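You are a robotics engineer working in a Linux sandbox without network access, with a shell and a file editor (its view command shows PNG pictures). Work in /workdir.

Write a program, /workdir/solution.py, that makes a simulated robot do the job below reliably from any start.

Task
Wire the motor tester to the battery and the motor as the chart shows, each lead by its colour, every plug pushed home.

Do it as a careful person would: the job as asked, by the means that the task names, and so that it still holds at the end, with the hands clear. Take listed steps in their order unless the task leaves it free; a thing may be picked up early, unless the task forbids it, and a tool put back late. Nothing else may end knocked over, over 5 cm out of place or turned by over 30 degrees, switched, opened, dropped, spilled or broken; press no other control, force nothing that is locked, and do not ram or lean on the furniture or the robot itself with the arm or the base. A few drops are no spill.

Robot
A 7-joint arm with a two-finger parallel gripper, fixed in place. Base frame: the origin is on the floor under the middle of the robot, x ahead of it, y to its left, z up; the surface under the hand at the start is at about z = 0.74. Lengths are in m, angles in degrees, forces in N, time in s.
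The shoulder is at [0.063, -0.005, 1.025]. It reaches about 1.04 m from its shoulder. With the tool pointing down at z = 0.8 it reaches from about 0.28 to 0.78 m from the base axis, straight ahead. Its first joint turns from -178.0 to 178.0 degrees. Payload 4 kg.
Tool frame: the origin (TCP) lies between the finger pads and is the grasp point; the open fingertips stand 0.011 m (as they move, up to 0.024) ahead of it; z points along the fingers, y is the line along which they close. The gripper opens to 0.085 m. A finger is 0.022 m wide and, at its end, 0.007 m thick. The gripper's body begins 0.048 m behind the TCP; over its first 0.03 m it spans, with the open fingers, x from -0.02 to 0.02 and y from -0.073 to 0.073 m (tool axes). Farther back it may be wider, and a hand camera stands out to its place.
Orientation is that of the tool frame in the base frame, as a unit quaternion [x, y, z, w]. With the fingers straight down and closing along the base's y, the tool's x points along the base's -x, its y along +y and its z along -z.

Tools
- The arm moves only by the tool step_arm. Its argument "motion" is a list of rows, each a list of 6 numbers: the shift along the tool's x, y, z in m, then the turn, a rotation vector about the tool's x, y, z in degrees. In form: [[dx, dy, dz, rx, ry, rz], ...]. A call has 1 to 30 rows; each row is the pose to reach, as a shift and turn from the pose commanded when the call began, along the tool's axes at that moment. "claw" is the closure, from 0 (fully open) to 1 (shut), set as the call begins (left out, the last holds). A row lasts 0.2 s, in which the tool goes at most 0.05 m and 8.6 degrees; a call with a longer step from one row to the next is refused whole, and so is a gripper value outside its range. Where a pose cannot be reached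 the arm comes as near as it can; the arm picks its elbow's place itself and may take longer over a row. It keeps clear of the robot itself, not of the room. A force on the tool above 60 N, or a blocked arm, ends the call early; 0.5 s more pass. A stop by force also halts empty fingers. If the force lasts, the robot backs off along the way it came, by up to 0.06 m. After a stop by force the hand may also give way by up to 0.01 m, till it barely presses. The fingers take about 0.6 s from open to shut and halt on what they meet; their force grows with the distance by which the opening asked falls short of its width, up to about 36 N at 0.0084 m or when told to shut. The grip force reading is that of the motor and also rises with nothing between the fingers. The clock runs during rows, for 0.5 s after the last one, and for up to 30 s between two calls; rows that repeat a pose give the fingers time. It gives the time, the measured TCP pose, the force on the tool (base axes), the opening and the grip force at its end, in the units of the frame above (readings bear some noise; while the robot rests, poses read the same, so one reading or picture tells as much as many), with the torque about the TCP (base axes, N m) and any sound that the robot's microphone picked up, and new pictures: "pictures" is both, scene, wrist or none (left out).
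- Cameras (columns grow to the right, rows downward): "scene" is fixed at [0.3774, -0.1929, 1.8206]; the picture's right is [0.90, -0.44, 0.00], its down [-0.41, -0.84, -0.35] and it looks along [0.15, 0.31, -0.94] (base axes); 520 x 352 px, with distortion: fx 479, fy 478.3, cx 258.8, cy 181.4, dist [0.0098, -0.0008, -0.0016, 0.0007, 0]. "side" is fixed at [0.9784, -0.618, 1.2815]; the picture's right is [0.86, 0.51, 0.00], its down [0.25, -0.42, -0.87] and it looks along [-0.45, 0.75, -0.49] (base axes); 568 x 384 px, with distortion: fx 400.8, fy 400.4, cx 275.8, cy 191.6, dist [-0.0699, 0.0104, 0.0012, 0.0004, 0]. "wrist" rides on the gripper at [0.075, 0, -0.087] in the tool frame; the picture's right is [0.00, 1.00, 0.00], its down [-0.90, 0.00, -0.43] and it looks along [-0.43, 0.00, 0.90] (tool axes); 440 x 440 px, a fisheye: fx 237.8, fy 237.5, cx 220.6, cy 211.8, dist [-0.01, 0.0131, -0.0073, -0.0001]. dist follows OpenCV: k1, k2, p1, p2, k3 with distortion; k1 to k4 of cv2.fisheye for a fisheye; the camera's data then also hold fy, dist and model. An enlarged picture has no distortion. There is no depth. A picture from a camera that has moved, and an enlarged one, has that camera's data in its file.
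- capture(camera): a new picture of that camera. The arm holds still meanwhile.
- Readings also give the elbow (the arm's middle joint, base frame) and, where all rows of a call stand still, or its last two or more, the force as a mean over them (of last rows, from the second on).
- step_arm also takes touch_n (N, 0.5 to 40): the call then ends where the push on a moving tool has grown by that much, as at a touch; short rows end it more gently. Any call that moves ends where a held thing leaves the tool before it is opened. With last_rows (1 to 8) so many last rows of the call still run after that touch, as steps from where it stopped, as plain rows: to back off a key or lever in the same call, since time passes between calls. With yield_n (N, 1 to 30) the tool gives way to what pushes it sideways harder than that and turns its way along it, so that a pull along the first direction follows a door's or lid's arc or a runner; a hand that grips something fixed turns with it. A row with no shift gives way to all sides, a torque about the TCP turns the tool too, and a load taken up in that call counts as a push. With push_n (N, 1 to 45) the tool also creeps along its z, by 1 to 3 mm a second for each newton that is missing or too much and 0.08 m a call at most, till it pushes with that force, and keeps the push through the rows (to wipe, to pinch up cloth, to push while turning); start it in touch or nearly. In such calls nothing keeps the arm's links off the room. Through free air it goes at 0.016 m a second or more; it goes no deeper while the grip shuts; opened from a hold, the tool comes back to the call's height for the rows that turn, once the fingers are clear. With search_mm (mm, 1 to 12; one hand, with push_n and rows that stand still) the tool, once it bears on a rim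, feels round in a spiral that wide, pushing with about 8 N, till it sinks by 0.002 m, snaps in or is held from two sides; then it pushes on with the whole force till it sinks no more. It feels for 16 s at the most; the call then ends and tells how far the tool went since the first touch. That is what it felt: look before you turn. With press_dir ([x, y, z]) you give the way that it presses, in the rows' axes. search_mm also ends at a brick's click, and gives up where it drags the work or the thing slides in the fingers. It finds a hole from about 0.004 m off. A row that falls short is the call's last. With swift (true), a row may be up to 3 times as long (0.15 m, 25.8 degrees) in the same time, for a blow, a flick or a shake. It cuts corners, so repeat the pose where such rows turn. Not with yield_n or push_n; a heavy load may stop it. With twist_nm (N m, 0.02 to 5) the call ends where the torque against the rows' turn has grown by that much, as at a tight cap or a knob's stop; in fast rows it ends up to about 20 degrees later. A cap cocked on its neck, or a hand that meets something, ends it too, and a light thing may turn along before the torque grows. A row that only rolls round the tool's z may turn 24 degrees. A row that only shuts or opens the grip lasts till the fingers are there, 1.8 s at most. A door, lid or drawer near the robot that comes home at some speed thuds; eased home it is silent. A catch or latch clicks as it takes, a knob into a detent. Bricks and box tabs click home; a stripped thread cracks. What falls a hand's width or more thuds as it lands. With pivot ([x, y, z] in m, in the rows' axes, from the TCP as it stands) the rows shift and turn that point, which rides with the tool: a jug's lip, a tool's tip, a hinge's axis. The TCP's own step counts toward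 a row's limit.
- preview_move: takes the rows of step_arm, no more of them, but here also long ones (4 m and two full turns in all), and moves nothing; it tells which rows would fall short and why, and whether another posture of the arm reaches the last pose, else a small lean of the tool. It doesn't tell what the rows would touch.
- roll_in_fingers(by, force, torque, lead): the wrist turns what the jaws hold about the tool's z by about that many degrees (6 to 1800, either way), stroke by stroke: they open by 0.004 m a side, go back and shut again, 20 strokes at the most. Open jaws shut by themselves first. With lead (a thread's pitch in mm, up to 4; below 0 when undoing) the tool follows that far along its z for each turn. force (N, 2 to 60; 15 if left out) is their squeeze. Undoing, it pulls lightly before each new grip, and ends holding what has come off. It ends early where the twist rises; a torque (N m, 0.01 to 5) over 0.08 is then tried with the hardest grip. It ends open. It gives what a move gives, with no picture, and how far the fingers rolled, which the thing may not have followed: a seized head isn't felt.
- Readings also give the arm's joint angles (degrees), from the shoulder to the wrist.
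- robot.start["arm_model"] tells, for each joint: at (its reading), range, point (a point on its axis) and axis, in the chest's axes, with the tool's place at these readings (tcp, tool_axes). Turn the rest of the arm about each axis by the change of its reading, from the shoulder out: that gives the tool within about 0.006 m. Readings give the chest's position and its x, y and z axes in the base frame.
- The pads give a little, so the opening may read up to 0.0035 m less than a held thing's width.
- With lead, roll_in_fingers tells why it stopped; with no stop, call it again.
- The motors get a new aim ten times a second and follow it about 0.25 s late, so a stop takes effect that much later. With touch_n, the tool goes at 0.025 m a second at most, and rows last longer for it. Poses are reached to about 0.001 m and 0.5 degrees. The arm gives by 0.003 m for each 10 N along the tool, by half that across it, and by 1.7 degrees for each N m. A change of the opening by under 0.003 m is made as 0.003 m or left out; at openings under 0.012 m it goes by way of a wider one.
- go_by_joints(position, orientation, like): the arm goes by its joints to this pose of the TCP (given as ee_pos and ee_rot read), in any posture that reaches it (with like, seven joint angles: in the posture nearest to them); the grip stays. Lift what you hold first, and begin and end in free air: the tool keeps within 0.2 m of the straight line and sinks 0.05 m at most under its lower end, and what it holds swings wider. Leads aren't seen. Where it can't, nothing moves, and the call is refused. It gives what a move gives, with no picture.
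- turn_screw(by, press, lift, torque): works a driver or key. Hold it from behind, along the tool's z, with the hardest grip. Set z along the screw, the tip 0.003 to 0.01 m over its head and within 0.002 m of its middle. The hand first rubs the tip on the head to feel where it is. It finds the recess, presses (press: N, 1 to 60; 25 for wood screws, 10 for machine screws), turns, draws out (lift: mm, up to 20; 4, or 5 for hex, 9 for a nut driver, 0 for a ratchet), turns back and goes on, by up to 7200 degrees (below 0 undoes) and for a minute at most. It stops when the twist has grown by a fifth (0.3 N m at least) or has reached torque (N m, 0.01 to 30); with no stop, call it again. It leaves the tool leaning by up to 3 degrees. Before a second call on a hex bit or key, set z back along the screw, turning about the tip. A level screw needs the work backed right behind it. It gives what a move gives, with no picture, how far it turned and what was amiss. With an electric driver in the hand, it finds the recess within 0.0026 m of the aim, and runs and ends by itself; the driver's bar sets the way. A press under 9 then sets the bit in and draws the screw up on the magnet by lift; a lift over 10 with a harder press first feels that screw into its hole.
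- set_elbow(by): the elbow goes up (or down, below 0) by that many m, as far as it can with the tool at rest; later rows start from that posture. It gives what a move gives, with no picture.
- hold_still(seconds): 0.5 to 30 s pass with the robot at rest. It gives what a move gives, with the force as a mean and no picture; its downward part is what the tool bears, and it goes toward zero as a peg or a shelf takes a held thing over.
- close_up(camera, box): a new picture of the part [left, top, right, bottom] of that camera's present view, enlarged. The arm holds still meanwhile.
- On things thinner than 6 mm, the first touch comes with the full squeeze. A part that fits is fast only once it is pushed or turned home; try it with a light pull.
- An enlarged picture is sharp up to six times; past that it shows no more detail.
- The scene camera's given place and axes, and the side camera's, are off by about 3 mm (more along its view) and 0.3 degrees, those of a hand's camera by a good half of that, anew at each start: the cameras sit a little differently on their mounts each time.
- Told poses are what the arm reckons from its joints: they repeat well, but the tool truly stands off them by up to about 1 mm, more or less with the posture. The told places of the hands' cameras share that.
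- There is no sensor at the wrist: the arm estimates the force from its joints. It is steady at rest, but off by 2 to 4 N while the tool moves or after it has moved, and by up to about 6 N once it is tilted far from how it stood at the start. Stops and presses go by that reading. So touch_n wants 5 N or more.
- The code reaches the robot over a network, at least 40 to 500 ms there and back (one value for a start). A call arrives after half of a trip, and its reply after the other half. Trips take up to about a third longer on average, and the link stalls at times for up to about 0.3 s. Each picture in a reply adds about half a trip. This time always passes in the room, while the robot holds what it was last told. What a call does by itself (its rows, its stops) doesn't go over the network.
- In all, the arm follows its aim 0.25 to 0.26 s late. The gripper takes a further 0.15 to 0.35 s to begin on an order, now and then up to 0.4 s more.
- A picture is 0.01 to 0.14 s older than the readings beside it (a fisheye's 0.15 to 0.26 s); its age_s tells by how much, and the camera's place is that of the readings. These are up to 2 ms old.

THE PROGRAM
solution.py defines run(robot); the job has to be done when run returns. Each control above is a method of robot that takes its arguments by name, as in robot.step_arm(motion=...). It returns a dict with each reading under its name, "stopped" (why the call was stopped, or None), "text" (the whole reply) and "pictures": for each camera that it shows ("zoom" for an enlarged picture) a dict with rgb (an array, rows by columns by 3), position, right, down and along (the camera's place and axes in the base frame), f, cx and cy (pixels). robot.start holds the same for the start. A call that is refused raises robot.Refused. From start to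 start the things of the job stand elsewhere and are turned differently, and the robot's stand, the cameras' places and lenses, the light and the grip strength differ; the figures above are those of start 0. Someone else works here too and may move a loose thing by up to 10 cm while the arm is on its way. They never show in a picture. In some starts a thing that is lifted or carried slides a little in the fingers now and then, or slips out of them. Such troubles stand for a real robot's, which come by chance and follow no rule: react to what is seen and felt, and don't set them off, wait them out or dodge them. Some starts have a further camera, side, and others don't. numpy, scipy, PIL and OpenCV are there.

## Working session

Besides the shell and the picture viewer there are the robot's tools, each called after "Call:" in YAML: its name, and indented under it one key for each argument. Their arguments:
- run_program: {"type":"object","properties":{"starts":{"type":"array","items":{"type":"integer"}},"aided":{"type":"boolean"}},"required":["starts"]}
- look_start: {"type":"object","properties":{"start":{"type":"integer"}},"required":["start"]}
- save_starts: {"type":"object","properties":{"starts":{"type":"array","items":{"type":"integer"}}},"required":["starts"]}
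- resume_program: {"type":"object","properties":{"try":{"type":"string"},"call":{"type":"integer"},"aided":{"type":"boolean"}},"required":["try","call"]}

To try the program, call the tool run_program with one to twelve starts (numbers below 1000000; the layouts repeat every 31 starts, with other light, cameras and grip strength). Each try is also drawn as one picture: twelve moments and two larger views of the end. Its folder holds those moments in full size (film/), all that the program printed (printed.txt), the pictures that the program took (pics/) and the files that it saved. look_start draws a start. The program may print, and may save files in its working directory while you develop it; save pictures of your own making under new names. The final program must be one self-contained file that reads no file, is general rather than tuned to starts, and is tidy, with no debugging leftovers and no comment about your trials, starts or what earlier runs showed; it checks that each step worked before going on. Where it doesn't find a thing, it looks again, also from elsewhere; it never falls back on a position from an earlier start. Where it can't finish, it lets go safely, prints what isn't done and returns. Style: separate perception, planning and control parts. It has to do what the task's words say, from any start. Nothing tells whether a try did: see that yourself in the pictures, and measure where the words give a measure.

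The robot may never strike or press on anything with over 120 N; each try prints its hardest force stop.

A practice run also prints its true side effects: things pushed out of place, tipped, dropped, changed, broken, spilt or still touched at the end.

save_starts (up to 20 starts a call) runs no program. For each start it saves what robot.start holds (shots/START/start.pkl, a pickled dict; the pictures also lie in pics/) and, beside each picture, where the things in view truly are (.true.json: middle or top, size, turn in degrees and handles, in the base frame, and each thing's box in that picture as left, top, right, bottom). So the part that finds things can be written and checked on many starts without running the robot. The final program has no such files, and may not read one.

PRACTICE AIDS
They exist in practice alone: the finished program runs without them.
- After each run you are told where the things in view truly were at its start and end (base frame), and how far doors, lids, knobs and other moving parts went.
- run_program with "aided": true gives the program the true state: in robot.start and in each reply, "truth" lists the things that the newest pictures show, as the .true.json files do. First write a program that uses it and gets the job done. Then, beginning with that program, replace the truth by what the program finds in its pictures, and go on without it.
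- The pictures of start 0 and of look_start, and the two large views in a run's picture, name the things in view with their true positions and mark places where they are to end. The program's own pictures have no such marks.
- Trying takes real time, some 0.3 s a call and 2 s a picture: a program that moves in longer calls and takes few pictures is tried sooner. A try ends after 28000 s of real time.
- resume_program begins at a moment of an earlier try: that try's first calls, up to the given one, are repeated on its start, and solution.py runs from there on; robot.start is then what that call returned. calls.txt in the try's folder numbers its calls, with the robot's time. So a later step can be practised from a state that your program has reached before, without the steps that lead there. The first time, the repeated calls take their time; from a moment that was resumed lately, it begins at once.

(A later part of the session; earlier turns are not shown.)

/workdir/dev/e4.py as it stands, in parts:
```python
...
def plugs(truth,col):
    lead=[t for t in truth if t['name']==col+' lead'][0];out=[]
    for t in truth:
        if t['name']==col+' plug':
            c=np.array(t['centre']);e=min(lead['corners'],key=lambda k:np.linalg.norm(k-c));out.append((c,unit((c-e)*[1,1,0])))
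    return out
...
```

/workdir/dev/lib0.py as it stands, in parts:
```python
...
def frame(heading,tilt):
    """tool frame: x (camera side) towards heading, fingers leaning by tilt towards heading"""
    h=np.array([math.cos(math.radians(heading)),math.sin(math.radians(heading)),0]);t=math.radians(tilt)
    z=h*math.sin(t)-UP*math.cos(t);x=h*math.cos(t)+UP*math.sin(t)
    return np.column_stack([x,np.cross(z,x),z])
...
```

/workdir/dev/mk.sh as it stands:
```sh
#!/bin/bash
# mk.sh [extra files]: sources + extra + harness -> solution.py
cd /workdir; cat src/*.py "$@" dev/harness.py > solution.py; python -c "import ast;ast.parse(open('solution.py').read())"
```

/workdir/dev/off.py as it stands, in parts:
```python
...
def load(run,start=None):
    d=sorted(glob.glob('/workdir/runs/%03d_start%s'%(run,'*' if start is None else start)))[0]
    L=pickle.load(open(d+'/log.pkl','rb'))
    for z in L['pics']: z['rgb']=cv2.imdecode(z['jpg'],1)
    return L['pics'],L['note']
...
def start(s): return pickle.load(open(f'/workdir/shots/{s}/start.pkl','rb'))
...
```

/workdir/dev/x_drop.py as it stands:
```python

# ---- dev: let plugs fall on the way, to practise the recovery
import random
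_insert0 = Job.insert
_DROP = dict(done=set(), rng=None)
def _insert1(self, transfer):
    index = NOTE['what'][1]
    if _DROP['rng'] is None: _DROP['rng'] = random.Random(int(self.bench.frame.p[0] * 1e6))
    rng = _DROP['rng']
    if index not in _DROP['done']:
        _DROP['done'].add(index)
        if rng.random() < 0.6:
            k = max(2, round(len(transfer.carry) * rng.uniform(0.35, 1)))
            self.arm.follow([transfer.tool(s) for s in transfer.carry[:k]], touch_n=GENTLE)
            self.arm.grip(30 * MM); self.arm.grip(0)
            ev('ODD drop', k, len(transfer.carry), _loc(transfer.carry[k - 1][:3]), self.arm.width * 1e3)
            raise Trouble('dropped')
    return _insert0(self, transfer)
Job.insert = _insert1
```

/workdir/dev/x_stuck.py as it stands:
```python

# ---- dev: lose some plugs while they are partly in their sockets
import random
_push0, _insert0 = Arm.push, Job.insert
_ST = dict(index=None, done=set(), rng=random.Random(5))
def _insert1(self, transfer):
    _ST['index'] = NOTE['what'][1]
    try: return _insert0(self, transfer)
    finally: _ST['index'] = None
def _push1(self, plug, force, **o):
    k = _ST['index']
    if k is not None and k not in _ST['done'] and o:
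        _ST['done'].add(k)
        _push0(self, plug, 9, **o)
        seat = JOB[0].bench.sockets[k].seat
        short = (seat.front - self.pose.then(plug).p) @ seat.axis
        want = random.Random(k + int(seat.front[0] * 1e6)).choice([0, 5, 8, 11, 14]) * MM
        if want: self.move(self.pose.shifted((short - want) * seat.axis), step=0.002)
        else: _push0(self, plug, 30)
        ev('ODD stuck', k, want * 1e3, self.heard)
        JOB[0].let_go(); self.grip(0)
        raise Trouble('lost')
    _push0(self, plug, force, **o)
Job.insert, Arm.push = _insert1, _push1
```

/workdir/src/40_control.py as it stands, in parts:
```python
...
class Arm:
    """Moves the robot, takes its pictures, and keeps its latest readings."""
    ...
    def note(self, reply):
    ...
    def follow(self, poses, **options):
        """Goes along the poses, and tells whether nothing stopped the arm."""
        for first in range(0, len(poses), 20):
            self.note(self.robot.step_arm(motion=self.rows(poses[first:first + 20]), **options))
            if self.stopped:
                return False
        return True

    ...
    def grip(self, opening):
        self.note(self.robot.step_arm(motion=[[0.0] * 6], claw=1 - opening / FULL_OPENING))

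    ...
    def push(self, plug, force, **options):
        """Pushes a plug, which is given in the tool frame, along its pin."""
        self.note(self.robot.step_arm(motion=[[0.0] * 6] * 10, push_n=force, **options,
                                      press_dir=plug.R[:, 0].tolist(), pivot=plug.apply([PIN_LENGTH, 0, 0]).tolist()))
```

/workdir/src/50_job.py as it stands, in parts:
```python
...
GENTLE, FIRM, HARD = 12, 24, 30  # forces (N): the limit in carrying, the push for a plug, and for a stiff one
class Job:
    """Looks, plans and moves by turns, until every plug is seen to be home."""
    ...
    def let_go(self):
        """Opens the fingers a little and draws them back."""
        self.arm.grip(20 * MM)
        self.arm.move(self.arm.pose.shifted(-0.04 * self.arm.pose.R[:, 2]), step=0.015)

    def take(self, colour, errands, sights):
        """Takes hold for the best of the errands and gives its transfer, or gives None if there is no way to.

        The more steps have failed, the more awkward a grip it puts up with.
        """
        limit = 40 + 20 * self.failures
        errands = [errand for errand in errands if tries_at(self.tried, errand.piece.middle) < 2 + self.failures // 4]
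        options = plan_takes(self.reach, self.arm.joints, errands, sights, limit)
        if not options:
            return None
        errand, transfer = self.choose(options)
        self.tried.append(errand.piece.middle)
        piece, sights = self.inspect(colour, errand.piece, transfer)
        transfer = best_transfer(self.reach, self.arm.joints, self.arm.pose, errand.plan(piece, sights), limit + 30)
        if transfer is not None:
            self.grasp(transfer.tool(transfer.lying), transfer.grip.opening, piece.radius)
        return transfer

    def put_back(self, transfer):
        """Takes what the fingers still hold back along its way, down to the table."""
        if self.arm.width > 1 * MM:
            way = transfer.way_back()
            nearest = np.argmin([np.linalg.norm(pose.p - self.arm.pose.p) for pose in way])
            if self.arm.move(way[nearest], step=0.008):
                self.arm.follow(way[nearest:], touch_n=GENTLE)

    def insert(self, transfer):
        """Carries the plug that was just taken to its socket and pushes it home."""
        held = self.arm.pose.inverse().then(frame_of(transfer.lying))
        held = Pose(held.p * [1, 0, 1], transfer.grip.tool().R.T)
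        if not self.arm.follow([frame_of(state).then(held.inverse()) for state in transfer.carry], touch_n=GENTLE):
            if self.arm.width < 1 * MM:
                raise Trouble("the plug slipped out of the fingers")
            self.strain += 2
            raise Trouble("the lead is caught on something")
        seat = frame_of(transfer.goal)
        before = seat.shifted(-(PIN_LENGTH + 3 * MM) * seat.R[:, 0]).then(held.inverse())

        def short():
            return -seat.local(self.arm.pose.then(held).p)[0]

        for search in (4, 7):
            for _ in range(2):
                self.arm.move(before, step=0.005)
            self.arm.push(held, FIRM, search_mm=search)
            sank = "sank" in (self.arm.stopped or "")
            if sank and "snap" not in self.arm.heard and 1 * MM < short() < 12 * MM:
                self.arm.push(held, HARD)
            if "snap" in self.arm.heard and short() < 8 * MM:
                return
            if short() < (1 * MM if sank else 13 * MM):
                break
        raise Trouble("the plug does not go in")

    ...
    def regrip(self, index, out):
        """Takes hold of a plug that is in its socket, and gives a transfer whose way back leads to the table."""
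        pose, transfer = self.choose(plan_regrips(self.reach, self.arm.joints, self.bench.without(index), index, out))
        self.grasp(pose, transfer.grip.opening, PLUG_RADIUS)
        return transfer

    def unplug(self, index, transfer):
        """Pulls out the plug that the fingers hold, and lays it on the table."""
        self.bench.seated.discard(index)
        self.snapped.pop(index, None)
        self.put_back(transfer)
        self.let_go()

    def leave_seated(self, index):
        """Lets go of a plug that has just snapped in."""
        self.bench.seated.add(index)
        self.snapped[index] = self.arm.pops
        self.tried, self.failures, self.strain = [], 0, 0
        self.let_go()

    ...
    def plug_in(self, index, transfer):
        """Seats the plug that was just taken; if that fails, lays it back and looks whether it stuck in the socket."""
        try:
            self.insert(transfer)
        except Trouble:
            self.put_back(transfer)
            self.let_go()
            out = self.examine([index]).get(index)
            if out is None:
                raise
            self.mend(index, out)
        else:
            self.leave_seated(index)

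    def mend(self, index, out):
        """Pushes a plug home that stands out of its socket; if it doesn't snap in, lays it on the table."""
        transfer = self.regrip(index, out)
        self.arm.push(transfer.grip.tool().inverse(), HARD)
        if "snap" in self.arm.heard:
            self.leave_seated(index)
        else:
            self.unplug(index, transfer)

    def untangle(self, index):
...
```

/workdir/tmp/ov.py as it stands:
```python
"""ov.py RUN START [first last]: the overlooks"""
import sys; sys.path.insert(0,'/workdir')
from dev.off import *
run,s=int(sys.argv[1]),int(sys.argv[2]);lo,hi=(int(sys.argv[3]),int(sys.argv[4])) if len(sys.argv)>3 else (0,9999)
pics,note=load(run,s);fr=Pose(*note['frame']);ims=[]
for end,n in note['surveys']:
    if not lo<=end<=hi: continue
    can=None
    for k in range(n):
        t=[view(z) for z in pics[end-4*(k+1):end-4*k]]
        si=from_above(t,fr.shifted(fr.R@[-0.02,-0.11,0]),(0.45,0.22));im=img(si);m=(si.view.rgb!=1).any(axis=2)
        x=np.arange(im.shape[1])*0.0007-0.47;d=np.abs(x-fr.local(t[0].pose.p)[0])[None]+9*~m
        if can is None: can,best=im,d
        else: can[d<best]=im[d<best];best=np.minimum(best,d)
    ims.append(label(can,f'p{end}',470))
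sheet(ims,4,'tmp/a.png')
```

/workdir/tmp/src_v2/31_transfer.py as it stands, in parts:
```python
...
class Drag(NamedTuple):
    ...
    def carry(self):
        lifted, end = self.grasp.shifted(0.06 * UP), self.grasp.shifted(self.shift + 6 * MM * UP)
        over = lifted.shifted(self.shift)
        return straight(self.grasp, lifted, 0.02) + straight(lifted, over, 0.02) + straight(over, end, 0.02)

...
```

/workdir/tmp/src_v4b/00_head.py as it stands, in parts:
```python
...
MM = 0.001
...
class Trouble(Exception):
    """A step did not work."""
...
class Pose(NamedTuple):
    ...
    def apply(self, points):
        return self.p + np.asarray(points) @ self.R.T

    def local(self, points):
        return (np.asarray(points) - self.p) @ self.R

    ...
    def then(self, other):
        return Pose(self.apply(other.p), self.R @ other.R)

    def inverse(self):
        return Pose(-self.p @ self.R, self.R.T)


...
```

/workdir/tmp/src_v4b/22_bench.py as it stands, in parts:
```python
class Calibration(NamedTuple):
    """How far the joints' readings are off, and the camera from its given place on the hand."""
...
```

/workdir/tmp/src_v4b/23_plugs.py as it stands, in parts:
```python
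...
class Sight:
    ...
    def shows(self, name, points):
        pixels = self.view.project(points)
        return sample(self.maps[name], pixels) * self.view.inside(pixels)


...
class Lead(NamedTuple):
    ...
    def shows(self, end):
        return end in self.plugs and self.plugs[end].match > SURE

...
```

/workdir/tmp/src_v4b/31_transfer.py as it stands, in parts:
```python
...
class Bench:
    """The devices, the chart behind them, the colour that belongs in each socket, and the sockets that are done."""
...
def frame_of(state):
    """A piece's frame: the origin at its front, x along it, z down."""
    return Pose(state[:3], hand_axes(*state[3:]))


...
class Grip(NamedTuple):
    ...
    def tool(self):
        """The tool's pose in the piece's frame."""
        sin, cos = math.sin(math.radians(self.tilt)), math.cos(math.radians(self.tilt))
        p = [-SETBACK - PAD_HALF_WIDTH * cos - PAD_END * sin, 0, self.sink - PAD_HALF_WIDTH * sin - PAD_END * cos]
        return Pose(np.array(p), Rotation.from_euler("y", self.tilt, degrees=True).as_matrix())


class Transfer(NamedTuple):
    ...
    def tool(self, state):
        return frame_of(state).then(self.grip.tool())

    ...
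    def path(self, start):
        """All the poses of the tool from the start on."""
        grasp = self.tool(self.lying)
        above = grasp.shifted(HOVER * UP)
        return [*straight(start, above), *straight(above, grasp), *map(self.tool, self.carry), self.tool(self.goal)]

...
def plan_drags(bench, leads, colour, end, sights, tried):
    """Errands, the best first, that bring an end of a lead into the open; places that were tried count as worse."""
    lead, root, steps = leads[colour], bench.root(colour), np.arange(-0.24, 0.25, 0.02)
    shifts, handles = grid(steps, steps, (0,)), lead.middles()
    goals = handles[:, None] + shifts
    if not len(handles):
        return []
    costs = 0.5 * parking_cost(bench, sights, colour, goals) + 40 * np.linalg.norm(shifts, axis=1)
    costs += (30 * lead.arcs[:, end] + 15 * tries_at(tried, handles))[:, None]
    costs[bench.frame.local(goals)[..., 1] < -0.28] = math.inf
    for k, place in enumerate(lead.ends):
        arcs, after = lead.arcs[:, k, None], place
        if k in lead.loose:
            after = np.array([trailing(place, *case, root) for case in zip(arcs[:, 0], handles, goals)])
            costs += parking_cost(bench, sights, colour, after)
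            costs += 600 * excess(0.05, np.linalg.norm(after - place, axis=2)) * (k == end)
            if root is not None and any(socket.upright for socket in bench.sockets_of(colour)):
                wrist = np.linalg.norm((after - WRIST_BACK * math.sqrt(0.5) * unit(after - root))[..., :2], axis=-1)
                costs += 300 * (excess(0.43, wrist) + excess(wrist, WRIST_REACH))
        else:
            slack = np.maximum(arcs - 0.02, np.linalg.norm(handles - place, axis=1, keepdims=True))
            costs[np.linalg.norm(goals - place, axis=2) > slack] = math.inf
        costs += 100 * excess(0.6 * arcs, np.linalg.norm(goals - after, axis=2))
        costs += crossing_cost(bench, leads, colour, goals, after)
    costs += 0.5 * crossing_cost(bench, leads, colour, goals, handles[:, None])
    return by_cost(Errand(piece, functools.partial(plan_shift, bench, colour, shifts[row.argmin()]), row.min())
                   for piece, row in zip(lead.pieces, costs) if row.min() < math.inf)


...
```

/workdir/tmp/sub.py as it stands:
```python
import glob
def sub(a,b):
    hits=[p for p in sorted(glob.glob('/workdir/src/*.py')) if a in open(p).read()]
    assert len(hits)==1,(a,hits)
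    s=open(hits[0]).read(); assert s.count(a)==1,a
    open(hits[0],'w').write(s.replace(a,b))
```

```bash
cd /workdir && grep -vE "down err|\] survey" runs/043_start7/ev.txt | cut -c1-150 | grep -E "ODD|TROUBLE|push|HEARD|STOP|out |attempt" | head -150
```

```text
[64|117|p23] == attempt blue 4
[90|164|p33] == attempt blue 4
[120|224|p43] ODD stuck 4 8.0 
[123|228|p43] ODD put back 0.0
[130|238|p44] out blue 0 m 0.94 6.75
[135|244|p45] out blue 0 m 0.83 6.75
[140|251|p46] out blue 0 m 0.81 6.75
[140|251|p46] ODD regrip 4 6.75
[148|266|p46] push 0 tip [0.19, -0.01, 1.58] ang 2.2 heard: snap | None w 11.6 [27, 48, -4, 84, 2, 41, 14]
[150|270|p46] == attempt blue 7
[173|319|p52] ODD stuck 7 14.0 
[176|323|p52] ODD put back 0.0
[183|332|p53] out blue 184 m 0.02 None
[188|339|p54] out blue 184 m 0.37 -2.25
[193|346|p55] out blue 184 m -0.09 None
[193|346|p55] ODD regrip 7 -2.25
[200|359|p55] TROUBLE the fingers shut to 0.0 mm instead of 11.4 mm
[200|359|p55] TROUBLE the fingers shut to 0.0 mm instead of 11.4 mm
[202|362|p55] == attempt blue 7
[224|399|p61] push 4 tip [-0.14, -0.1, 1.09] ang 1.9 heard: snap |  w 11.6 [8, 57, -10, 64, 5, 53, 28]
[226|402|p61] == attempt yellow 5
[256|458|p71] ODD stuck 5 14.0 
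[259|462|p71] ODD put back 0.0
[266|472|p72] out yellow 35 m 0.0 None
[271|479|p73] out yellow 35 m 0.0 None
[276|486|p74] out yellow 35 m 0.0 None
[276|486|p74] TROUBLE lost
[278|488|p74] == attempt yellow 5
[305|537|p84] == attempt yellow 5
[333|585|p94] push 4 tip [-0.29, 0.1, 0.79] ang 2.4 heard: snap |  w 11.6 [22, 49, -7, 81, 4, 43, 16]
[335|588|p94] == attempt yellow 8
[356|624|p100] == attempt yellow 8
[377|660|p106] == attempt yellow 8
[401|730|p112] ODD stuck 8 8.0 
[404|734|p112] ODD put back 0.0
[411|744|p113] out yellow 219 m 0.74 7.0
[416|751|p114] out yellow 219 m 0.69 7.75
[421|758|p115] out yellow 219 m 0.39 5.75
[421|758|p115] ODD regrip 8 7.0
[429|774|p115] push 0 tip [-0.26, -0.08, 0.88] ang 1.9 heard: snap | None w 11.6 [6, 60, -11, 58, 5, 57, 32]
[431|778|p115] == attempt orange 6
[461|843|p125] ODD stuck 6 11.0 
[464|848|p125] ODD put back 0.0
[471|858|p126] out orange 70 m 0.83 7.25
[476|865|p127] out orange 70 m 0.66 7.0
[481|873|p128] out orange 70 m 0.77 7.75
[481|873|p128] ODD regrip 6 7.25
[489|888|p128] push 0 tip [0.13, -0.19, 0.72] ang 2.4 heard: snap | None w 11.6 [19, 51, -7, 77, 2, 45, 20]
[491|892|p128] == attempt orange 9
[515|939|p134] ODD stuck 9 0.0 heard: snap
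[518|944|p134] ODD put back 0.0
[525|953|p135] out orange 254 m 0.92 0.25
[530|960|p136] out orange 254 m 0.78 0.25
[535|967|p137] out orange 254 m 0.81 0.0
[535|967|p137] ODD regrip 9 0.25
[543|982|p137] push 0 tip [0.06, -0.08, 0.77] ang 2.0  | None w 11.6 [4, 63, -11, 50, 5, 62, 35]
[543|982|p137] ODD put back 11.6
[545|992|p137] HEARD step_arm heard: pop
[548|1000|p137] == attempt orange 9
[571|1051|p143] push 4 tip [-4.53, -0.13, 0.26] ang 1.3  |  w 11.6 [-6, 66, -38, 53, 34, 63, 21]
[572|1054|p143] push 0 tip [-0.3, -0.03, 1.58] ang 2.8 heard: snap | None w 11.6 [-4, 68, -38, 48, 33, 66, 22]
[574|1058|p143] == attempt red 2
[595|1099|p149] == attempt red 2
[631|1161|p163] ODD stuck 2 8.0 
[634|1165|p163] ODD put back 0.0
[641|1176|p164] out red -82 m 0.69 7.0
[646|1184|p165] out red -82 m 0.76 8.0
[651|1190|p166] out red -82 m 0.48 6.75
[651|1190|p166] ODD regrip 2 7.0
[659|1206|p166] push 0 tip [0.78, 0.11, 1.47] ang 2.8 heard: snap | None w 11.6 [37, 47, -2, 86, 1, 40, 6]
[661|1209|p166] == attempt black 3
[697|1267|p180] ODD stuck 3 5.0 
[700|1272|p180] ODD put back 0.0
[707|1282|p181] out black -47 m 0.95 5.25
[712|1288|p182] out black -47 m 0.7 5.25
[717|1295|p183] out black -47 m 0.63 5.0
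[717|1295|p183] ODD regrip 3 5.25
[725|1310|p183] push 0 tip [1.14, -0.07, 1.11] ang 2.1 heard: snap | None w 11.6 [33, 47, -3, 86, 1, 40, 9]
[727|1314|p183] == attempt black 1
[751|1376|p189] ODD stuck 1 11.0 
[754|1380|p189] ODD put back 0.0
[761|1393|p190] out black -164 m 0.75 4.75
[766|1405|p191] out black -164 m 0.67 5.5
[771|1419|p192] out black -164 m 0.91 5.0
[771|1419|p192] ODD regrip 1 5.0
[779|1436|p192] push 0 tip [-3.13, 0.83, 3.24] ang 2.5  | None w 11.6 [72, 54, 7, 111, 118, 44, 12]
[779|1436|p192] ODD put back 11.6
[784|1454|p192] == attempt black 1
[816|1501|p210] TROUBLE the lead is not where it seemed to be
[818|1504|p210] == attempt black 1
[857|1562|p228] == attempt black 1
[877|1588|p238] TROUBLE the lead is not where it seemed to be
[879|1591|p238] == attempt black 1
[908|1657|p248] push 4 tip [-0.34, 0.44, 0.69] ang 1.5 heard: snap |  w 11.6 [86, 61, 31, 82, -150, -41, -109]
[910|1660|p248] == attempt red 0
[934|1717|p254] ODD stuck 0 8.0 
[937|1721|p254] ODD put back 0.0
[944|1733|p255] out red -278 m 0.9 7.25
[949|1739|p256] out red -278 m 0.84 7.25
[954|1746|p257] out red -278 m 0.94 7.0
[954|1746|p257] ODD regrip 0 7.25
[962|1763|p257] push 0 tip [-0.93, 0.53, 3.37] ang 2.0  | None w 12.4 [77, 52, 1, 97, 85, 39, 44]
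[962|1763|p257] ODD put back 12.4
[967|1782|p257] == attempt red 0
[988|1822|p263] == attempt red 0
[1009|1858|p269] == attempt red 0
[1030|1893|p275] == attempt red 0
[1051|1927|p281] == attempt red 0
[1072|1965|p287] == attempt red 0
[1086|1983|p293] TROUBLE the lead is not where it seemed to be
[1088|1986|p293] == attempt red 0
[1109|2022|p299] == attempt red 0
[1130|2063|p305] == attempt red 0
[1151|2102|p311] == attempt red 0
[1172|2136|p317] == attempt red 0
[1198|2183|p324] out red -82 m 0.89 0.25
[1198|2183|p324] out black -47 m 0.71 -0.5
[1198|2183|p324] out blue 0 m 0.92 0.0
[1198|2183|p324] out yellow 35 m 0.87 0.5
[1198|2183|p324] out orange 70 m 0.91 0.0
[1203|2190|p325] out blue 184 m 0.93 0.0
[1203|2190|p325] out yellow 219 m 0.89 0.75
[1203|2190|p325] out orange 254 m 0.93 0.25
[1208|2201|p326] out red -278 m 0.0 None
[1208|2201|p326] out black -164 m 0.74 0.5
[1213|2208|p327] out red -278 m 0.0 None
[1218|2215|p328] out red -278 m 0.0 None
[1218|2215|p328] == attempt red 0
[1242|2284|p334] push 4 tip [-8.0, -3.54, 1.36] ang 1.1  | None w 11.6 [56, 62, -36, 101, 112, 75, 36]
[1242|2284|p334] ODD put back 11.6
[1246|2302|p334] STOP step_arm stopped in row 5: the force on the tool changed by as much as was asked; the commanded pose now lies on the row's line,
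[1253|2314|p335] out red -278 m 0.0 None
[1258|2321|p336] out red -278 m 0.0 None
[1263|2333|p337] out red -278 m 0.0 None
[1263|2333|p337] TROUBLE the plug does not go in
[1265|2336|p337] == attempt red 0
[1282|2372|p343] TROUBLE something is in the fingers' way
[1284|2376|p343] == attempt red 0
[1305|2416|p349] == attempt red 0
[1329|2466|p355] push 4 tip [-2.53, 1.01, 1.35] ang 2.6  |  w 12.4 [58, 56, -29, 98, 100, 59, 42]
[1330|2469|p355] push 0 tip [2.07, 0.83, 4.41] ang 4.1  | None w 12.4 [60, 58, -28, 98, 102, 60, 40]
[1330|2469|p355] ODD put back 12.4
[1341|2498|p356] out red -278 m 0.0 None
[1346|2504|p357] out red -278 m 0.0 None
[1351|2516|p358] out red -278 m 0.0 None
[1351|2516|p358] TROUBLE the plug does not go in
[1353|2519|p358] == attempt red 0
[1392|2586|p376] == attempt red 0
[1431|2652|p394] == attempt red 0
[1470|2717|p412] == attempt red 0
```

```bash
cd /workdir && awk '/\[910\|1660/{f=1} f' runs/043_start7/ev.txt | grep -v "down err" | cut -c1-170 | head -75; python tmp/ov.py 43 7 250 360
```

```text
[910|1660|p248] == attempt red 0
[917|1673|p252] survey 1 red:[-351,-143]
[924|1689|p254] inspect plug ([-351, -143, 6] h-177 p0 m0.91) was [-351, -143, 6]
[928|1696|p254] take tilt 45 open 20 sink 4.7 cost 3 turn 27 end 120 roll 0 w 11.6 to [-278, 44, 30] [29, 56, -20, 104, -49, 39, 141]
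[934|1717|p254] ODD stuck 0 8.0 
[937|1721|p254] ODD put back 0.0
[944|1733|p255] out red -278 m 0.9 7.25
[949|1739|p256] out red -278 m 0.84 7.25
[954|1746|p257] out red -278 m 0.94 7.0
[954|1746|p257] ODD regrip 0 7.25
[962|1763|p257] push 0 tip [-0.93, 0.53, 3.37] ang 2.0  | None w 12.4 [77, 52, 1, 97, 85, 39, 44]
[962|1763|p257] ODD put back 12.4
[967|1782|p257] == attempt red 0
[974|1793|p261] survey 1 red:[-225,-171]
[974|1793|p261] take None
[974|1793|p261] drag red [-225, -171, 6]
[981|1806|p263] inspect cable ([-172, -193, 10] h-141 p0 m0.81) was [-171, -194, 2]
[985|1813|p263] take tilt 0 open 14 sink 4.7 cost 0 turn 21 end -30 roll 0 w 2.7 to [-165, -181, 6] [40, 38, -13, 116, 17, 28, -71]
[988|1822|p263] == attempt red 0
[995|1828|p267] survey 1 red:[-229,-221]
[995|1828|p267] take None
[995|1828|p267] drag red [-229, -221, 6]
[1002|1840|p269] inspect cable ([-157, -156, 4] h-126 p0 m0.93) was [-157, -156, 2]
[1006|1847|p269] take tilt 0 open 14 sink 4.1 cost 0 turn 34 end -2 roll 0 w 3.2 to [-86, -157, 6] [50, 40, 5, 110, -6, 30, -32]
[1009|1858|p269] == attempt red 0
[1016|1863|p273] survey 1 red:[-149,-243]
[1016|1863|p273] take None
[1016|1863|p273] drag red [-149, -243, 6]
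[1023|1876|p275] inspect cable ([-95, -208, 18] h-84 p0 m0.82) was [-89, -208, 2]
[1027|1884|p275] take tilt 0 open 14 sink 4.7 cost 0 turn 0 end 6 roll 0 w 2.7 to [-68, -166, 6] [34, 36, -5, 119, 7, 26, 7]
[1030|1893|p275] == attempt red 0
[1037|1898|p279] survey 1 red:[-111,-236]
[1037|1898|p279] take None
[1037|1898|p279] drag red [-111, -236, 6]
[1044|1911|p281] inspect cable ([-66, -195, 20] h105 p0 m0.88) was [-61, -194, 2]
[1048|1918|p281] take tilt 0 open 14 sink 4.7 cost 0 turn 3 end 19 roll 0 w 3.2 to [-42, -153, 6] [28, 37, -8, 115, 9, 29, 17]
[1051|1927|p281] == attempt red 0
[1058|1934|p285] survey 1 red:[-60,-238]
[1058|1934|p285] take None
[1058|1934|p285] drag red [-60, -238, 6]
[1065|1947|p287] inspect cable ([-27, -218, 2] h-131 p0 m0.74) was [-28, -217, 2]
[1069|1954|p287] take tilt 0 open 14 sink 1.7 cost 0 turn 30 end -11 roll 0 w 3.2 to [-110, -176, 6] [30, 37, 3, 118, -5, 24, -20]
[1072|1965|p287] == attempt red 0
[1079|1971|p291] survey 1 red:[-130,-242]
[1079|1971|p291] take None
[1079|1971|p291] drag red [-130, -242, 6]
[1086|1983|p293] TROUBLE the lead is not where it seemed to be
[1088|1986|p293] == attempt red 0
[1095|1991|p297] survey 1 red:[-130,-243]
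[1095|1991|p297] take None
[1095|1991|p297] drag red [-130, -243, 6]
[1102|2004|p299] inspect cable ([-99, -167, 32] h111 p0 m0.83) was [-94, -164, 2]
[1106|2011|p299] take tilt 0 open 14 sink 4.7 cost 0 turn -76 end -54 roll 0 w 2.7 to [-173, -102, 6] [33, 37, -8, 110, 8, 33, 20]
[1109|2022|p299] == attempt red 0
[1116|2028|p303] survey 1 red:[-231,-192]
[1116|2028|p303] take None
[1116|2028|p303] drag red [-231, -192, 6]
[1123|2045|p305] inspect cable ([-192, -192, 2] h-168 p0 m0.88) was [-192, -192, 2]
[1127|2053|p305] take tilt 0 open 14 sink 1.7 cost 1 turn 49 end 150 roll 0 w 3.2 to [-185, -218, 6] [54, 38, 3, 115, -4, 27, 99]
[1130|2063|p305] == attempt red 0
[1137|2075|p309] survey 1 red:[-199,-239]
[1137|2075|p309] take None
[1137|2075|p309] drag red [-199, -239, 6]
[1144|2086|p311] inspect cable ([-154, -183, 29] h-103 p0 m0.56) was [-148, -184, 2]
[1148|2093|p311] take tilt 0 open 14 sink 4.7 cost 8 turn -0 end -13 roll 0 w 2.7 to [-108, -155, 6] [47, 35, 1, 114, -1, 31, -13]
[1151|2102|p311] == attempt red 0
[1158|2107|p315] survey 1 red:[-164,-220]
[1158|2107|p315] take None
[1158|2107|p315] drag red [-164, -220, 6]
[1165|2120|p317] inspect cable ([-114, -199, 5] h-132 p0 m0.57) was [-114, -200, 2]
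[1169|2126|p317] take tilt 0 open 14 sink 4.2 cost 12 turn 41 end -1 roll 0 w 3.2 to [-86, -186, 6] [30, 39, -16, 117, 22, 27, -59]
[1172|2136|p317] == attempt red 0
[1179|2142|p321] survey 1 red:[-94,-253]
[1179|2142|p321] take None
[1179|2142|p321] drag red [-94, -253, 6]
```

View /workdir/tmp/a.png

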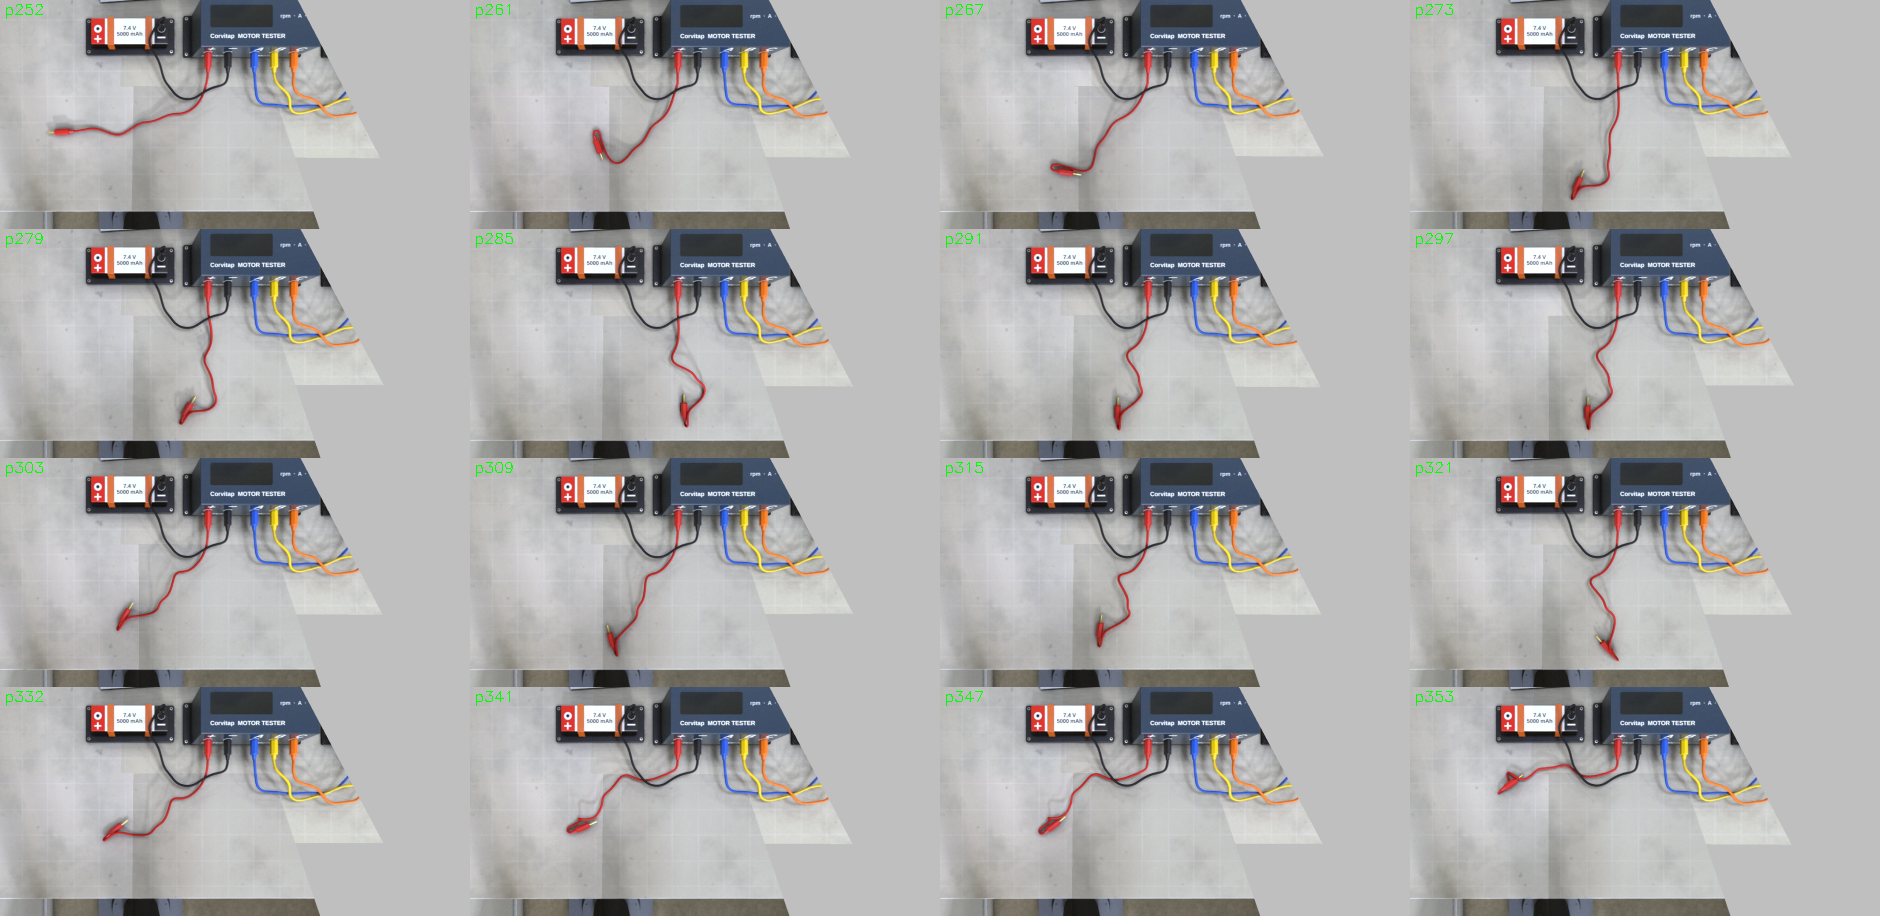

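```bash
cd /workdir && python - <<'EOF'
import sys; sys.path.insert(0,'tmp')
from sub import sub
sub('''    def insert(self, transfer):
        """Carries the plug that was just taken to its socket and pushes it home."""
        held = self.arm.pose.inverse().then(frame_of(transfer.lying))
        held = Pose(held.p * [1, 0, 1], transfer.grip.tool().R.T)
        if not self.arm.follow([frame_of(state).then(held.inverse()) for state in transfer.carry], touch_n=GENTLE):
            if self.arm.width < 1 * MM:
                raise Trouble("the plug slipped out of the fingers")
            self.strain += 2
            raise Trouble("the lead is caught on something")
        seat = frame_of(transfer.goal)
        before''','''    def carry(self, transfer):
        """Carries the plug that was just taken to before its socket, and gives its pose in the tool frame."""
        held = self.arm.pose.inverse().then(frame_of(transfer.lying))
        held = Pose(held.p * [1, 0, 1], transfer.grip.tool().R.T)
        if not self.arm.follow([frame_of(state).then(held.inverse()) for state in transfer.carry], touch_n=GENTLE):
            if self.arm.width < 1 * MM:
                raise Trouble("the plug slipped out of the fingers")
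            self.strain += 2
            raise Trouble("the lead is caught on something")
        return held

    def insert(self, held, seat):
        """Sets the plug in the fingers before its socket, feels for the hole, and pushes until it snaps in."""
        before''')
sub('''            self.insert(transfer)
        except Trouble:
            self.put_back(transfer)
            self.let_go()
''','''            self.insert(self.carry(transfer), frame_of(transfer.goal))
        except Trouble:
            self.put_back(transfer)
            self.let_go()
''')
sub('''        """Pushes a plug home that stands out of its socket; if it doesn't snap in, lays it on the table."""
        transfer = self.regrip(index, out)
        self.arm.push(transfer.grip.tool().inverse(), HARD)
        if "snap" in self.arm.heard:
            self.leave_seated(index)
        else:
            self.unplug(index, transfer)
''','''        """Draws back a plug that stands out of its socket and seats it afresh; if that fails, lays it on the table."""
        transfer = self.regrip(index, out)
        try:
            self.insert(transfer.grip.tool().inverse(), frame_of(transfer.goal))
        except Trouble:
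            self.unplug(index, transfer)
            raise
        self.leave_seated(index)
''')
sub('''        limit = 40 + 20 * self.failures
''','''        limit = 40 + 20 * max(self.failures, len(self.tried) - 6)
''')
sub("The more steps have failed, the more awkward","The more steps have been in vain, the more awkward")
sub('''    costs[bench.frame.local(goals)[..., 1] < -0.28] = math.inf
''','''    if root is not None and lead.shows(end) and lead.plugs[end].axis @ (lead.ends[end] - root) < 0:
        costs[[not piece.is_plug for piece in lead.pieces]] += 60  # only the plug's own turn undoes a kink
    costs[bench.frame.local(goals)[..., 1] < -0.28] = math.inf
''')
EOF
cat > dev/mkresume.py <<'EOF'
"""python dev/mkresume.py RUN START 'seated' -> dev/x_resume.py"""
import sys,pickle,numpy as np
run,s,seated=int(sys.argv[1]),int(sys.argv[2]),sys.argv[3]
d=pickle.load(open(f'/workdir/runs/{run:03d}_start{s}/log.pkl','rb'))['note']
st=pickle.load(open(f'/workdir/shots/{s%31}/start.pkl','rb'))
w={k:v for k,v in st['pictures']['wrist'].items() if k!='rgb'}
L=lambda x:np.asarray(x).tolist()
base={k:(v if isinstance(v,(dict,str,type(None))) else L(v)) for k,v in st.items() if k not in('pictures',)}
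base={k:base[k] for k in ('arm_model','chest position','chest axes','joint angles','ee_pos','ee_rot','width','stopped','text')}
base['text']=''
w={k:(v if isinstance(v,str) else L(v)) for k,v in w.items()}
chart=[l for l in d['ev'] if '] wiring' in l][0].split('wiring')[1].split(None,1)
open('/workdir/dev/x_resume.py','w').write(f'''
# ---- dev: resume
_BASE={base!r}
_BASE['pictures']={{'wrist':dict({w!r},rgb=np.zeros((440,440,3),np.uint8))}}
_init0=Arm.__init__
def _init1(self,robot):
    robot.start=_BASE; _init0(self,robot); self.note(robot.hold_still(seconds=0.5))
def _mb(self):
    self.bench=Bench({{k:Pose(np.array(p),np.array(R)) for k,(p,R) in { {k:(L(p),L(R)) for k,(p,R) in d['poses'].items()}!r}.items()}})
    self.arm.calibration=Calibration(np.array({L(d['calib'][0])}),Pose(np.array({L(d['calib'][1][0])}),np.array({L(d['calib'][1][1])})))
    self.arm.note(self.arm.robot.hold_still(seconds=0.5))
def _rw(self):
    self.bench.wiring=tuple(dict(r='red',o='orange',y='yellow',b='blue',k='black')[c] for c in {chart[0]!r})
    self.bench.chart=Pose(self.bench.frame.apply(np.array({chart[1]})*MM),self.bench.chart.R)
    self.bench.seated=set([{seated}]); self.snapped={{k:0 for k in self.bench.seated}}
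Arm.__init__,Job.measure_bench,Job.read_wiring=_init1,_mb,_rw
''')
EOF
sed -i 's/_insert0 = Job.insert/_insert0 = Job.carry/; s/^Job.insert = _insert1/Job.carry = _insert1/' dev/x_drop.py
python - <<'EOF'
p='/workdir/dev/x_stuck.py'
s=open(p).read()
s=s.replace("def _insert1(self, transfer):","def _insert1(self, *a):").replace("_insert0(self, transfer)","_insert0(self, *a)")
open(p,'w').write(s)
EOF
python dev/mkresume.py 43 7 1,2,3,4,5,6,7,8,9 && dev/mk.sh dev/x_resume.py; sed -n '962,970p' runs/043_start7/calls.txt; cat src/*.py | awk 'length>120'
```

```text
962 1762.6 s step_arm
963 1764.4 s step_arm
964 1775.8 s step_arm
965 1779.1 s step_arm
966 1780.5 s step_arm
967 1782.0 s step_arm
968 1784.2 s step_arm
969 1791.7 s go_by_joints
970 1793.0 s hold_still
```

Call:
resume_program:
  try: "043_start7"
  call: 967

```text
start 7: the program ran to its end; ended at 2175 s after 219 calls; force stops 0; side effects: none; picture: runs/044_start7/film.png
truly, at the start (base frame, m): black lead middle [0.38, 0.421, 0.743]; black plug middle [0.284, 0.555, 0.746], turned 63.0 degrees; black plug middle [0.476, 0.287, 0.746], turned 139.0 degrees; red lead middle [0.319, 0.347, 0.743]; red plug middle [0.208, 0.483, 0.746], turned -143.0 degrees; red plug middle [0.433, 0.215, 0.746], turned 45.0 degrees; blue lead middle [0.743, 0.109, 0.743]; blue plug middle [0.609, 0.182, 0.746], turned -171.0 degrees; blue plug middle [0.881, 0.042, 0.746], turned 69.0 degrees; yellow lead middle [0.741, 0.086, 0.744]; yellow plug middle [0.654, 0.212, 0.746], turned 29.0 degrees; yellow plug middle [0.828, -0.04, 0.746], turned -149.0 degrees; orange lead middle [0.553, 0.025, 0.743]; orange plug middle [0.423, 0.105, 0.746], turned 58.0 degrees; orange plug middle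 [0.68, -0.06, 0.746], turned -127.0 degrees
truly, at the end (base frame, m): black lead middle [0.468, 0.405, 0.776]; black plug middle [0.492, 0.461, 0.78], turned 74.0 degrees; black plug middle [0.536, 0.34, 0.774], turned -45.0 degrees; red lead middle [0.436, 0.456, 0.779]; red plug middle [0.412, 0.542, 0.78], turned 163.0 degrees; red plug middle [0.512, 0.365, 0.774], turned -67.0 degrees; blue lead middle [0.585, 0.195, 0.763]; blue plug middle [0.57, 0.307, 0.774], turned 118.0 degrees; blue plug middle [0.7, 0.177, 0.774], turned -46.0 degrees; yellow lead middle [0.61, 0.17, 0.767]; yellow plug middle [0.595, 0.282, 0.774], turned 136.0 degrees; yellow plug middle [0.725, 0.152, 0.774], turned 134.0 degrees; orange lead middle [0.633, 0.144, 0.767]; orange plug middle [0.619, 0.257, 0.774], turned 100.0 degrees; orange plug middle [0.749, 0.127, 0.774], turned -5.0 degrees; wiring chart middle [0.677, 0.519, 0.873], turned -41.0 degrees
seated 10 cpu 21
```

```bash
cd /workdir; cp -r src tmp/src_v5; grep -v "down err" runs/044_start7/ev.txt | cut -c1-170 | head -60; sed -n '/def carry/,/def drag/p' src/50_job.py
```

```text
[2|1784|p0] calib [0.0, -0.02, 0.02, -0.02, 0.03, 0.02, -0.05] [0.69, -0.57, 1.05]
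[2|1784|p0] wiring rkrkbyobyo [-79, 90, 0]
[10|1796|p4] survey 1 red:[-225,-171]
[10|1796|p4] == attempt red 0
[16|1801|p8] survey 1 red:[-225,-171]
[16|1801|p8] take None
[16|1801|p8] drag red [-225, -171, 6]
[23|1814|p10] inspect cable ([-167, -189, 7] h-134 p0 m0.83) was [-166, -189, 2]
[27|1821|p10] take tilt 0 open 14 sink 4.7 cost 0 turn 21 end -23 roll 0 w 3.2 to [-147, -190, 6] [39, 39, -14, 115, 19, 28, -66]
[30|1830|p10] == attempt red 0
[37|1835|p14] survey 1 red:[-206,-242]
[37|1835|p14] take None
[37|1835|p14] drag red [-206, -242, 6]
[44|1848|p16] inspect cable ([-160, -216, 11] h-103 p0 m0.76) was [-159, -217, 2]
[48|1855|p16] take tilt 0 open 14 sink 4.7 cost 2 turn 1 end -12 roll 0 w 2.7 to [-115, -189, 6] [32, 38, -21, 120, 29, 27, -44]
[51|1864|p16] == attempt red 0
[58|1871|p20] survey 1 red:[-134,-248]
[58|1871|p20] take None
[58|1871|p20] drag red [-134, -248, 6]
[65|1885|p22] inspect plug ([-134, -248, 6] h91 p0 m0.77) was [-134, -248, 6]
[69|1896|p22] take tilt 0 open 20 sink 4.7 cost 10 turn 151 end 153 roll 0 w 12.1 to [-197, -260, 10] [12, 44, -44, 126, 60, 35, -56]
[73|1910|p22] == attempt red 0
[80|1920|p26] survey 1 red:[-185,-240]
[80|1920|p26] take None
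[80|1920|p26] drag red [-185, -240, 6]
[87|1931|p28] inspect cable ([-152, -152, 10] h-122 p0 m0.98) was [-151, -153, 2]
[91|1938|p28] take tilt 0 open 14 sink 4.7 cost 1 turn -27 end -59 roll 0 w 2.4 to [-168, -89, 6] [49, 40, 4, 108, -5, 32, -28]
[94|1948|p28] == attempt red 0
[101|1955|p32] survey 1 red:[-228,-174]
[101|1955|p32] take None
[101|1955|p32] drag red [-228, -174, 6]
[108|1966|p34] inspect cable ([-200, -121, 9] h-87 p0 m0.89) was [-200, -121, 2]
[112|1973|p34] take tilt 0 open 14 sink 4.7 cost 2 turn -72 end -69 roll 0 w 2.7 to [-216, -88, 6] [51, 43, 0, 101, 0, 36, -4]
[115|1983|p34] == attempt red 0
[122|1991|p38] survey 1 red:[-289,-91]
[122|1991|p38] take None
[122|1991|p38] drag red [-289, -91, 6]
[129|2004|p40] inspect cable ([-230, -86, 14] h-144 p0 m0.95) was [-231, -85, 2]
[133|2010|p40] take tilt 0 open 14 sink 4.7 cost 0 turn -3 end -57 roll 0 w 2.7 to [-190, -107, 6] [63, 46, 14, 93, -14, 42, -52]
[136|2020|p40] == attempt red 0
[143|2026|p44] survey 1 red:[-259,-127]
[143|2026|p44] take None
[143|2026|p44] drag red [-259, -127, 6]
[150|2040|p46] inspect cable ([-190, -100, 15] h-160 p0 m0.70) was [-190, -100, 2]
[154|2047|p46] take tilt 0 open 14 sink 4.7 cost 1 turn 36 end -34 roll 0 w 2.4 to [-154, -145, 6] [59, 44, 14, 98, -16, 40, -61]
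[157|2057|p46] == attempt red 0
[164|2062|p50] survey 1 red:[-222,-202]
[164|2062|p50] take None
[164|2062|p50] drag red [-222, -202, 6]
[171|2073|p52] inspect cable ([-179, -163, 23] h-108 p0 m0.91) was [-177, -164, 2]
[175|2080|p52] take tilt 0 open 14 sink 4.7 cost 0 turn -6 end -24 roll 0 w 2.7 to [-145, -178, 6] [50, 38, 1, 110, -2, 33, -21]
[178|2089|p52] == attempt red 0
[185|2094|p56] survey 1 red:[-195,-228]
[192|2110|p58] inspect plug ([-195, -229, 6] h-177 p0 m0.69) was [-195, -228, 6]
[196|2118|p58] take tilt 45 open 20 sink 4.7 cost 58 turn 27 end 120 roll 0 w 12.1 to [-278, 44, 30] [7, 53, -17, 112, -36, 46, 151]
[201|2141|p58] push 4 tip [-0.42, 0.41, 0.49] ang 1.8 heard: snap |  w 11.6 [91, 64, 25, 69, 29, 56, 68]
[208|2153|p59] out red -82 m 0.66 -0.25
[208|2153|p59] out black -47 m 0.76 -0.25
[208|2153|p59] out blue 0 m 0.94 0.0
[208|2153|p59] out yellow 35 m 0.88 0.25
    def carry(self, transfer):
        """Carries the plug that was just taken to before its socket, and gives its pose in the tool frame."""
        held = self.arm.pose.inverse().then(frame_of(transfer.lying))
        held = Pose(held.p * [1, 0, 1], transfer.grip.tool().R.T)
        if not self.arm.follow([frame_of(state).then(held.inverse()) for state in transfer.carry], touch_n=GENTLE):
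            if self.arm.width < 1 * MM:
                raise Trouble("the plug slipped out of the fingers")
            self.strain += 2
            raise Trouble("the lead is caught on something")
        return held

    def insert(self, held, seat):
        """Sets the plug in the fingers before its socket, feels for the hole, and pushes until it snaps in."""
        before = seat.shifted(-(PIN_LENGTH + 3 * MM) * seat.R[:, 0]).then(held.inverse())

        def short():
            return -seat.local(self.arm.pose.then(held).p)[0]

        for search in (4, 7):
            for _ in range(2):
                self.arm.move(before, step=0.005)
            self.arm.push(held, FIRM, search_mm=search)
            sank = "sank" in (self.arm.stopped or "")
            if sank and "snap" not in self.arm.heard and 1 * MM < short() < 12 * MM:
                self.arm.push(held, HARD)
            if "snap" in self.arm.heard and short() < 8 * MM:
                return
            if short() < (1 * MM if sank else 13 * MM):
                break
        raise Trouble("the plug does not go in")

    def drag(self, colour, end, leads, sights):
```

```bash
cd /workdir && dev/mk.sh dev/x_stuck.py && echo ok
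```

```text
ok
```

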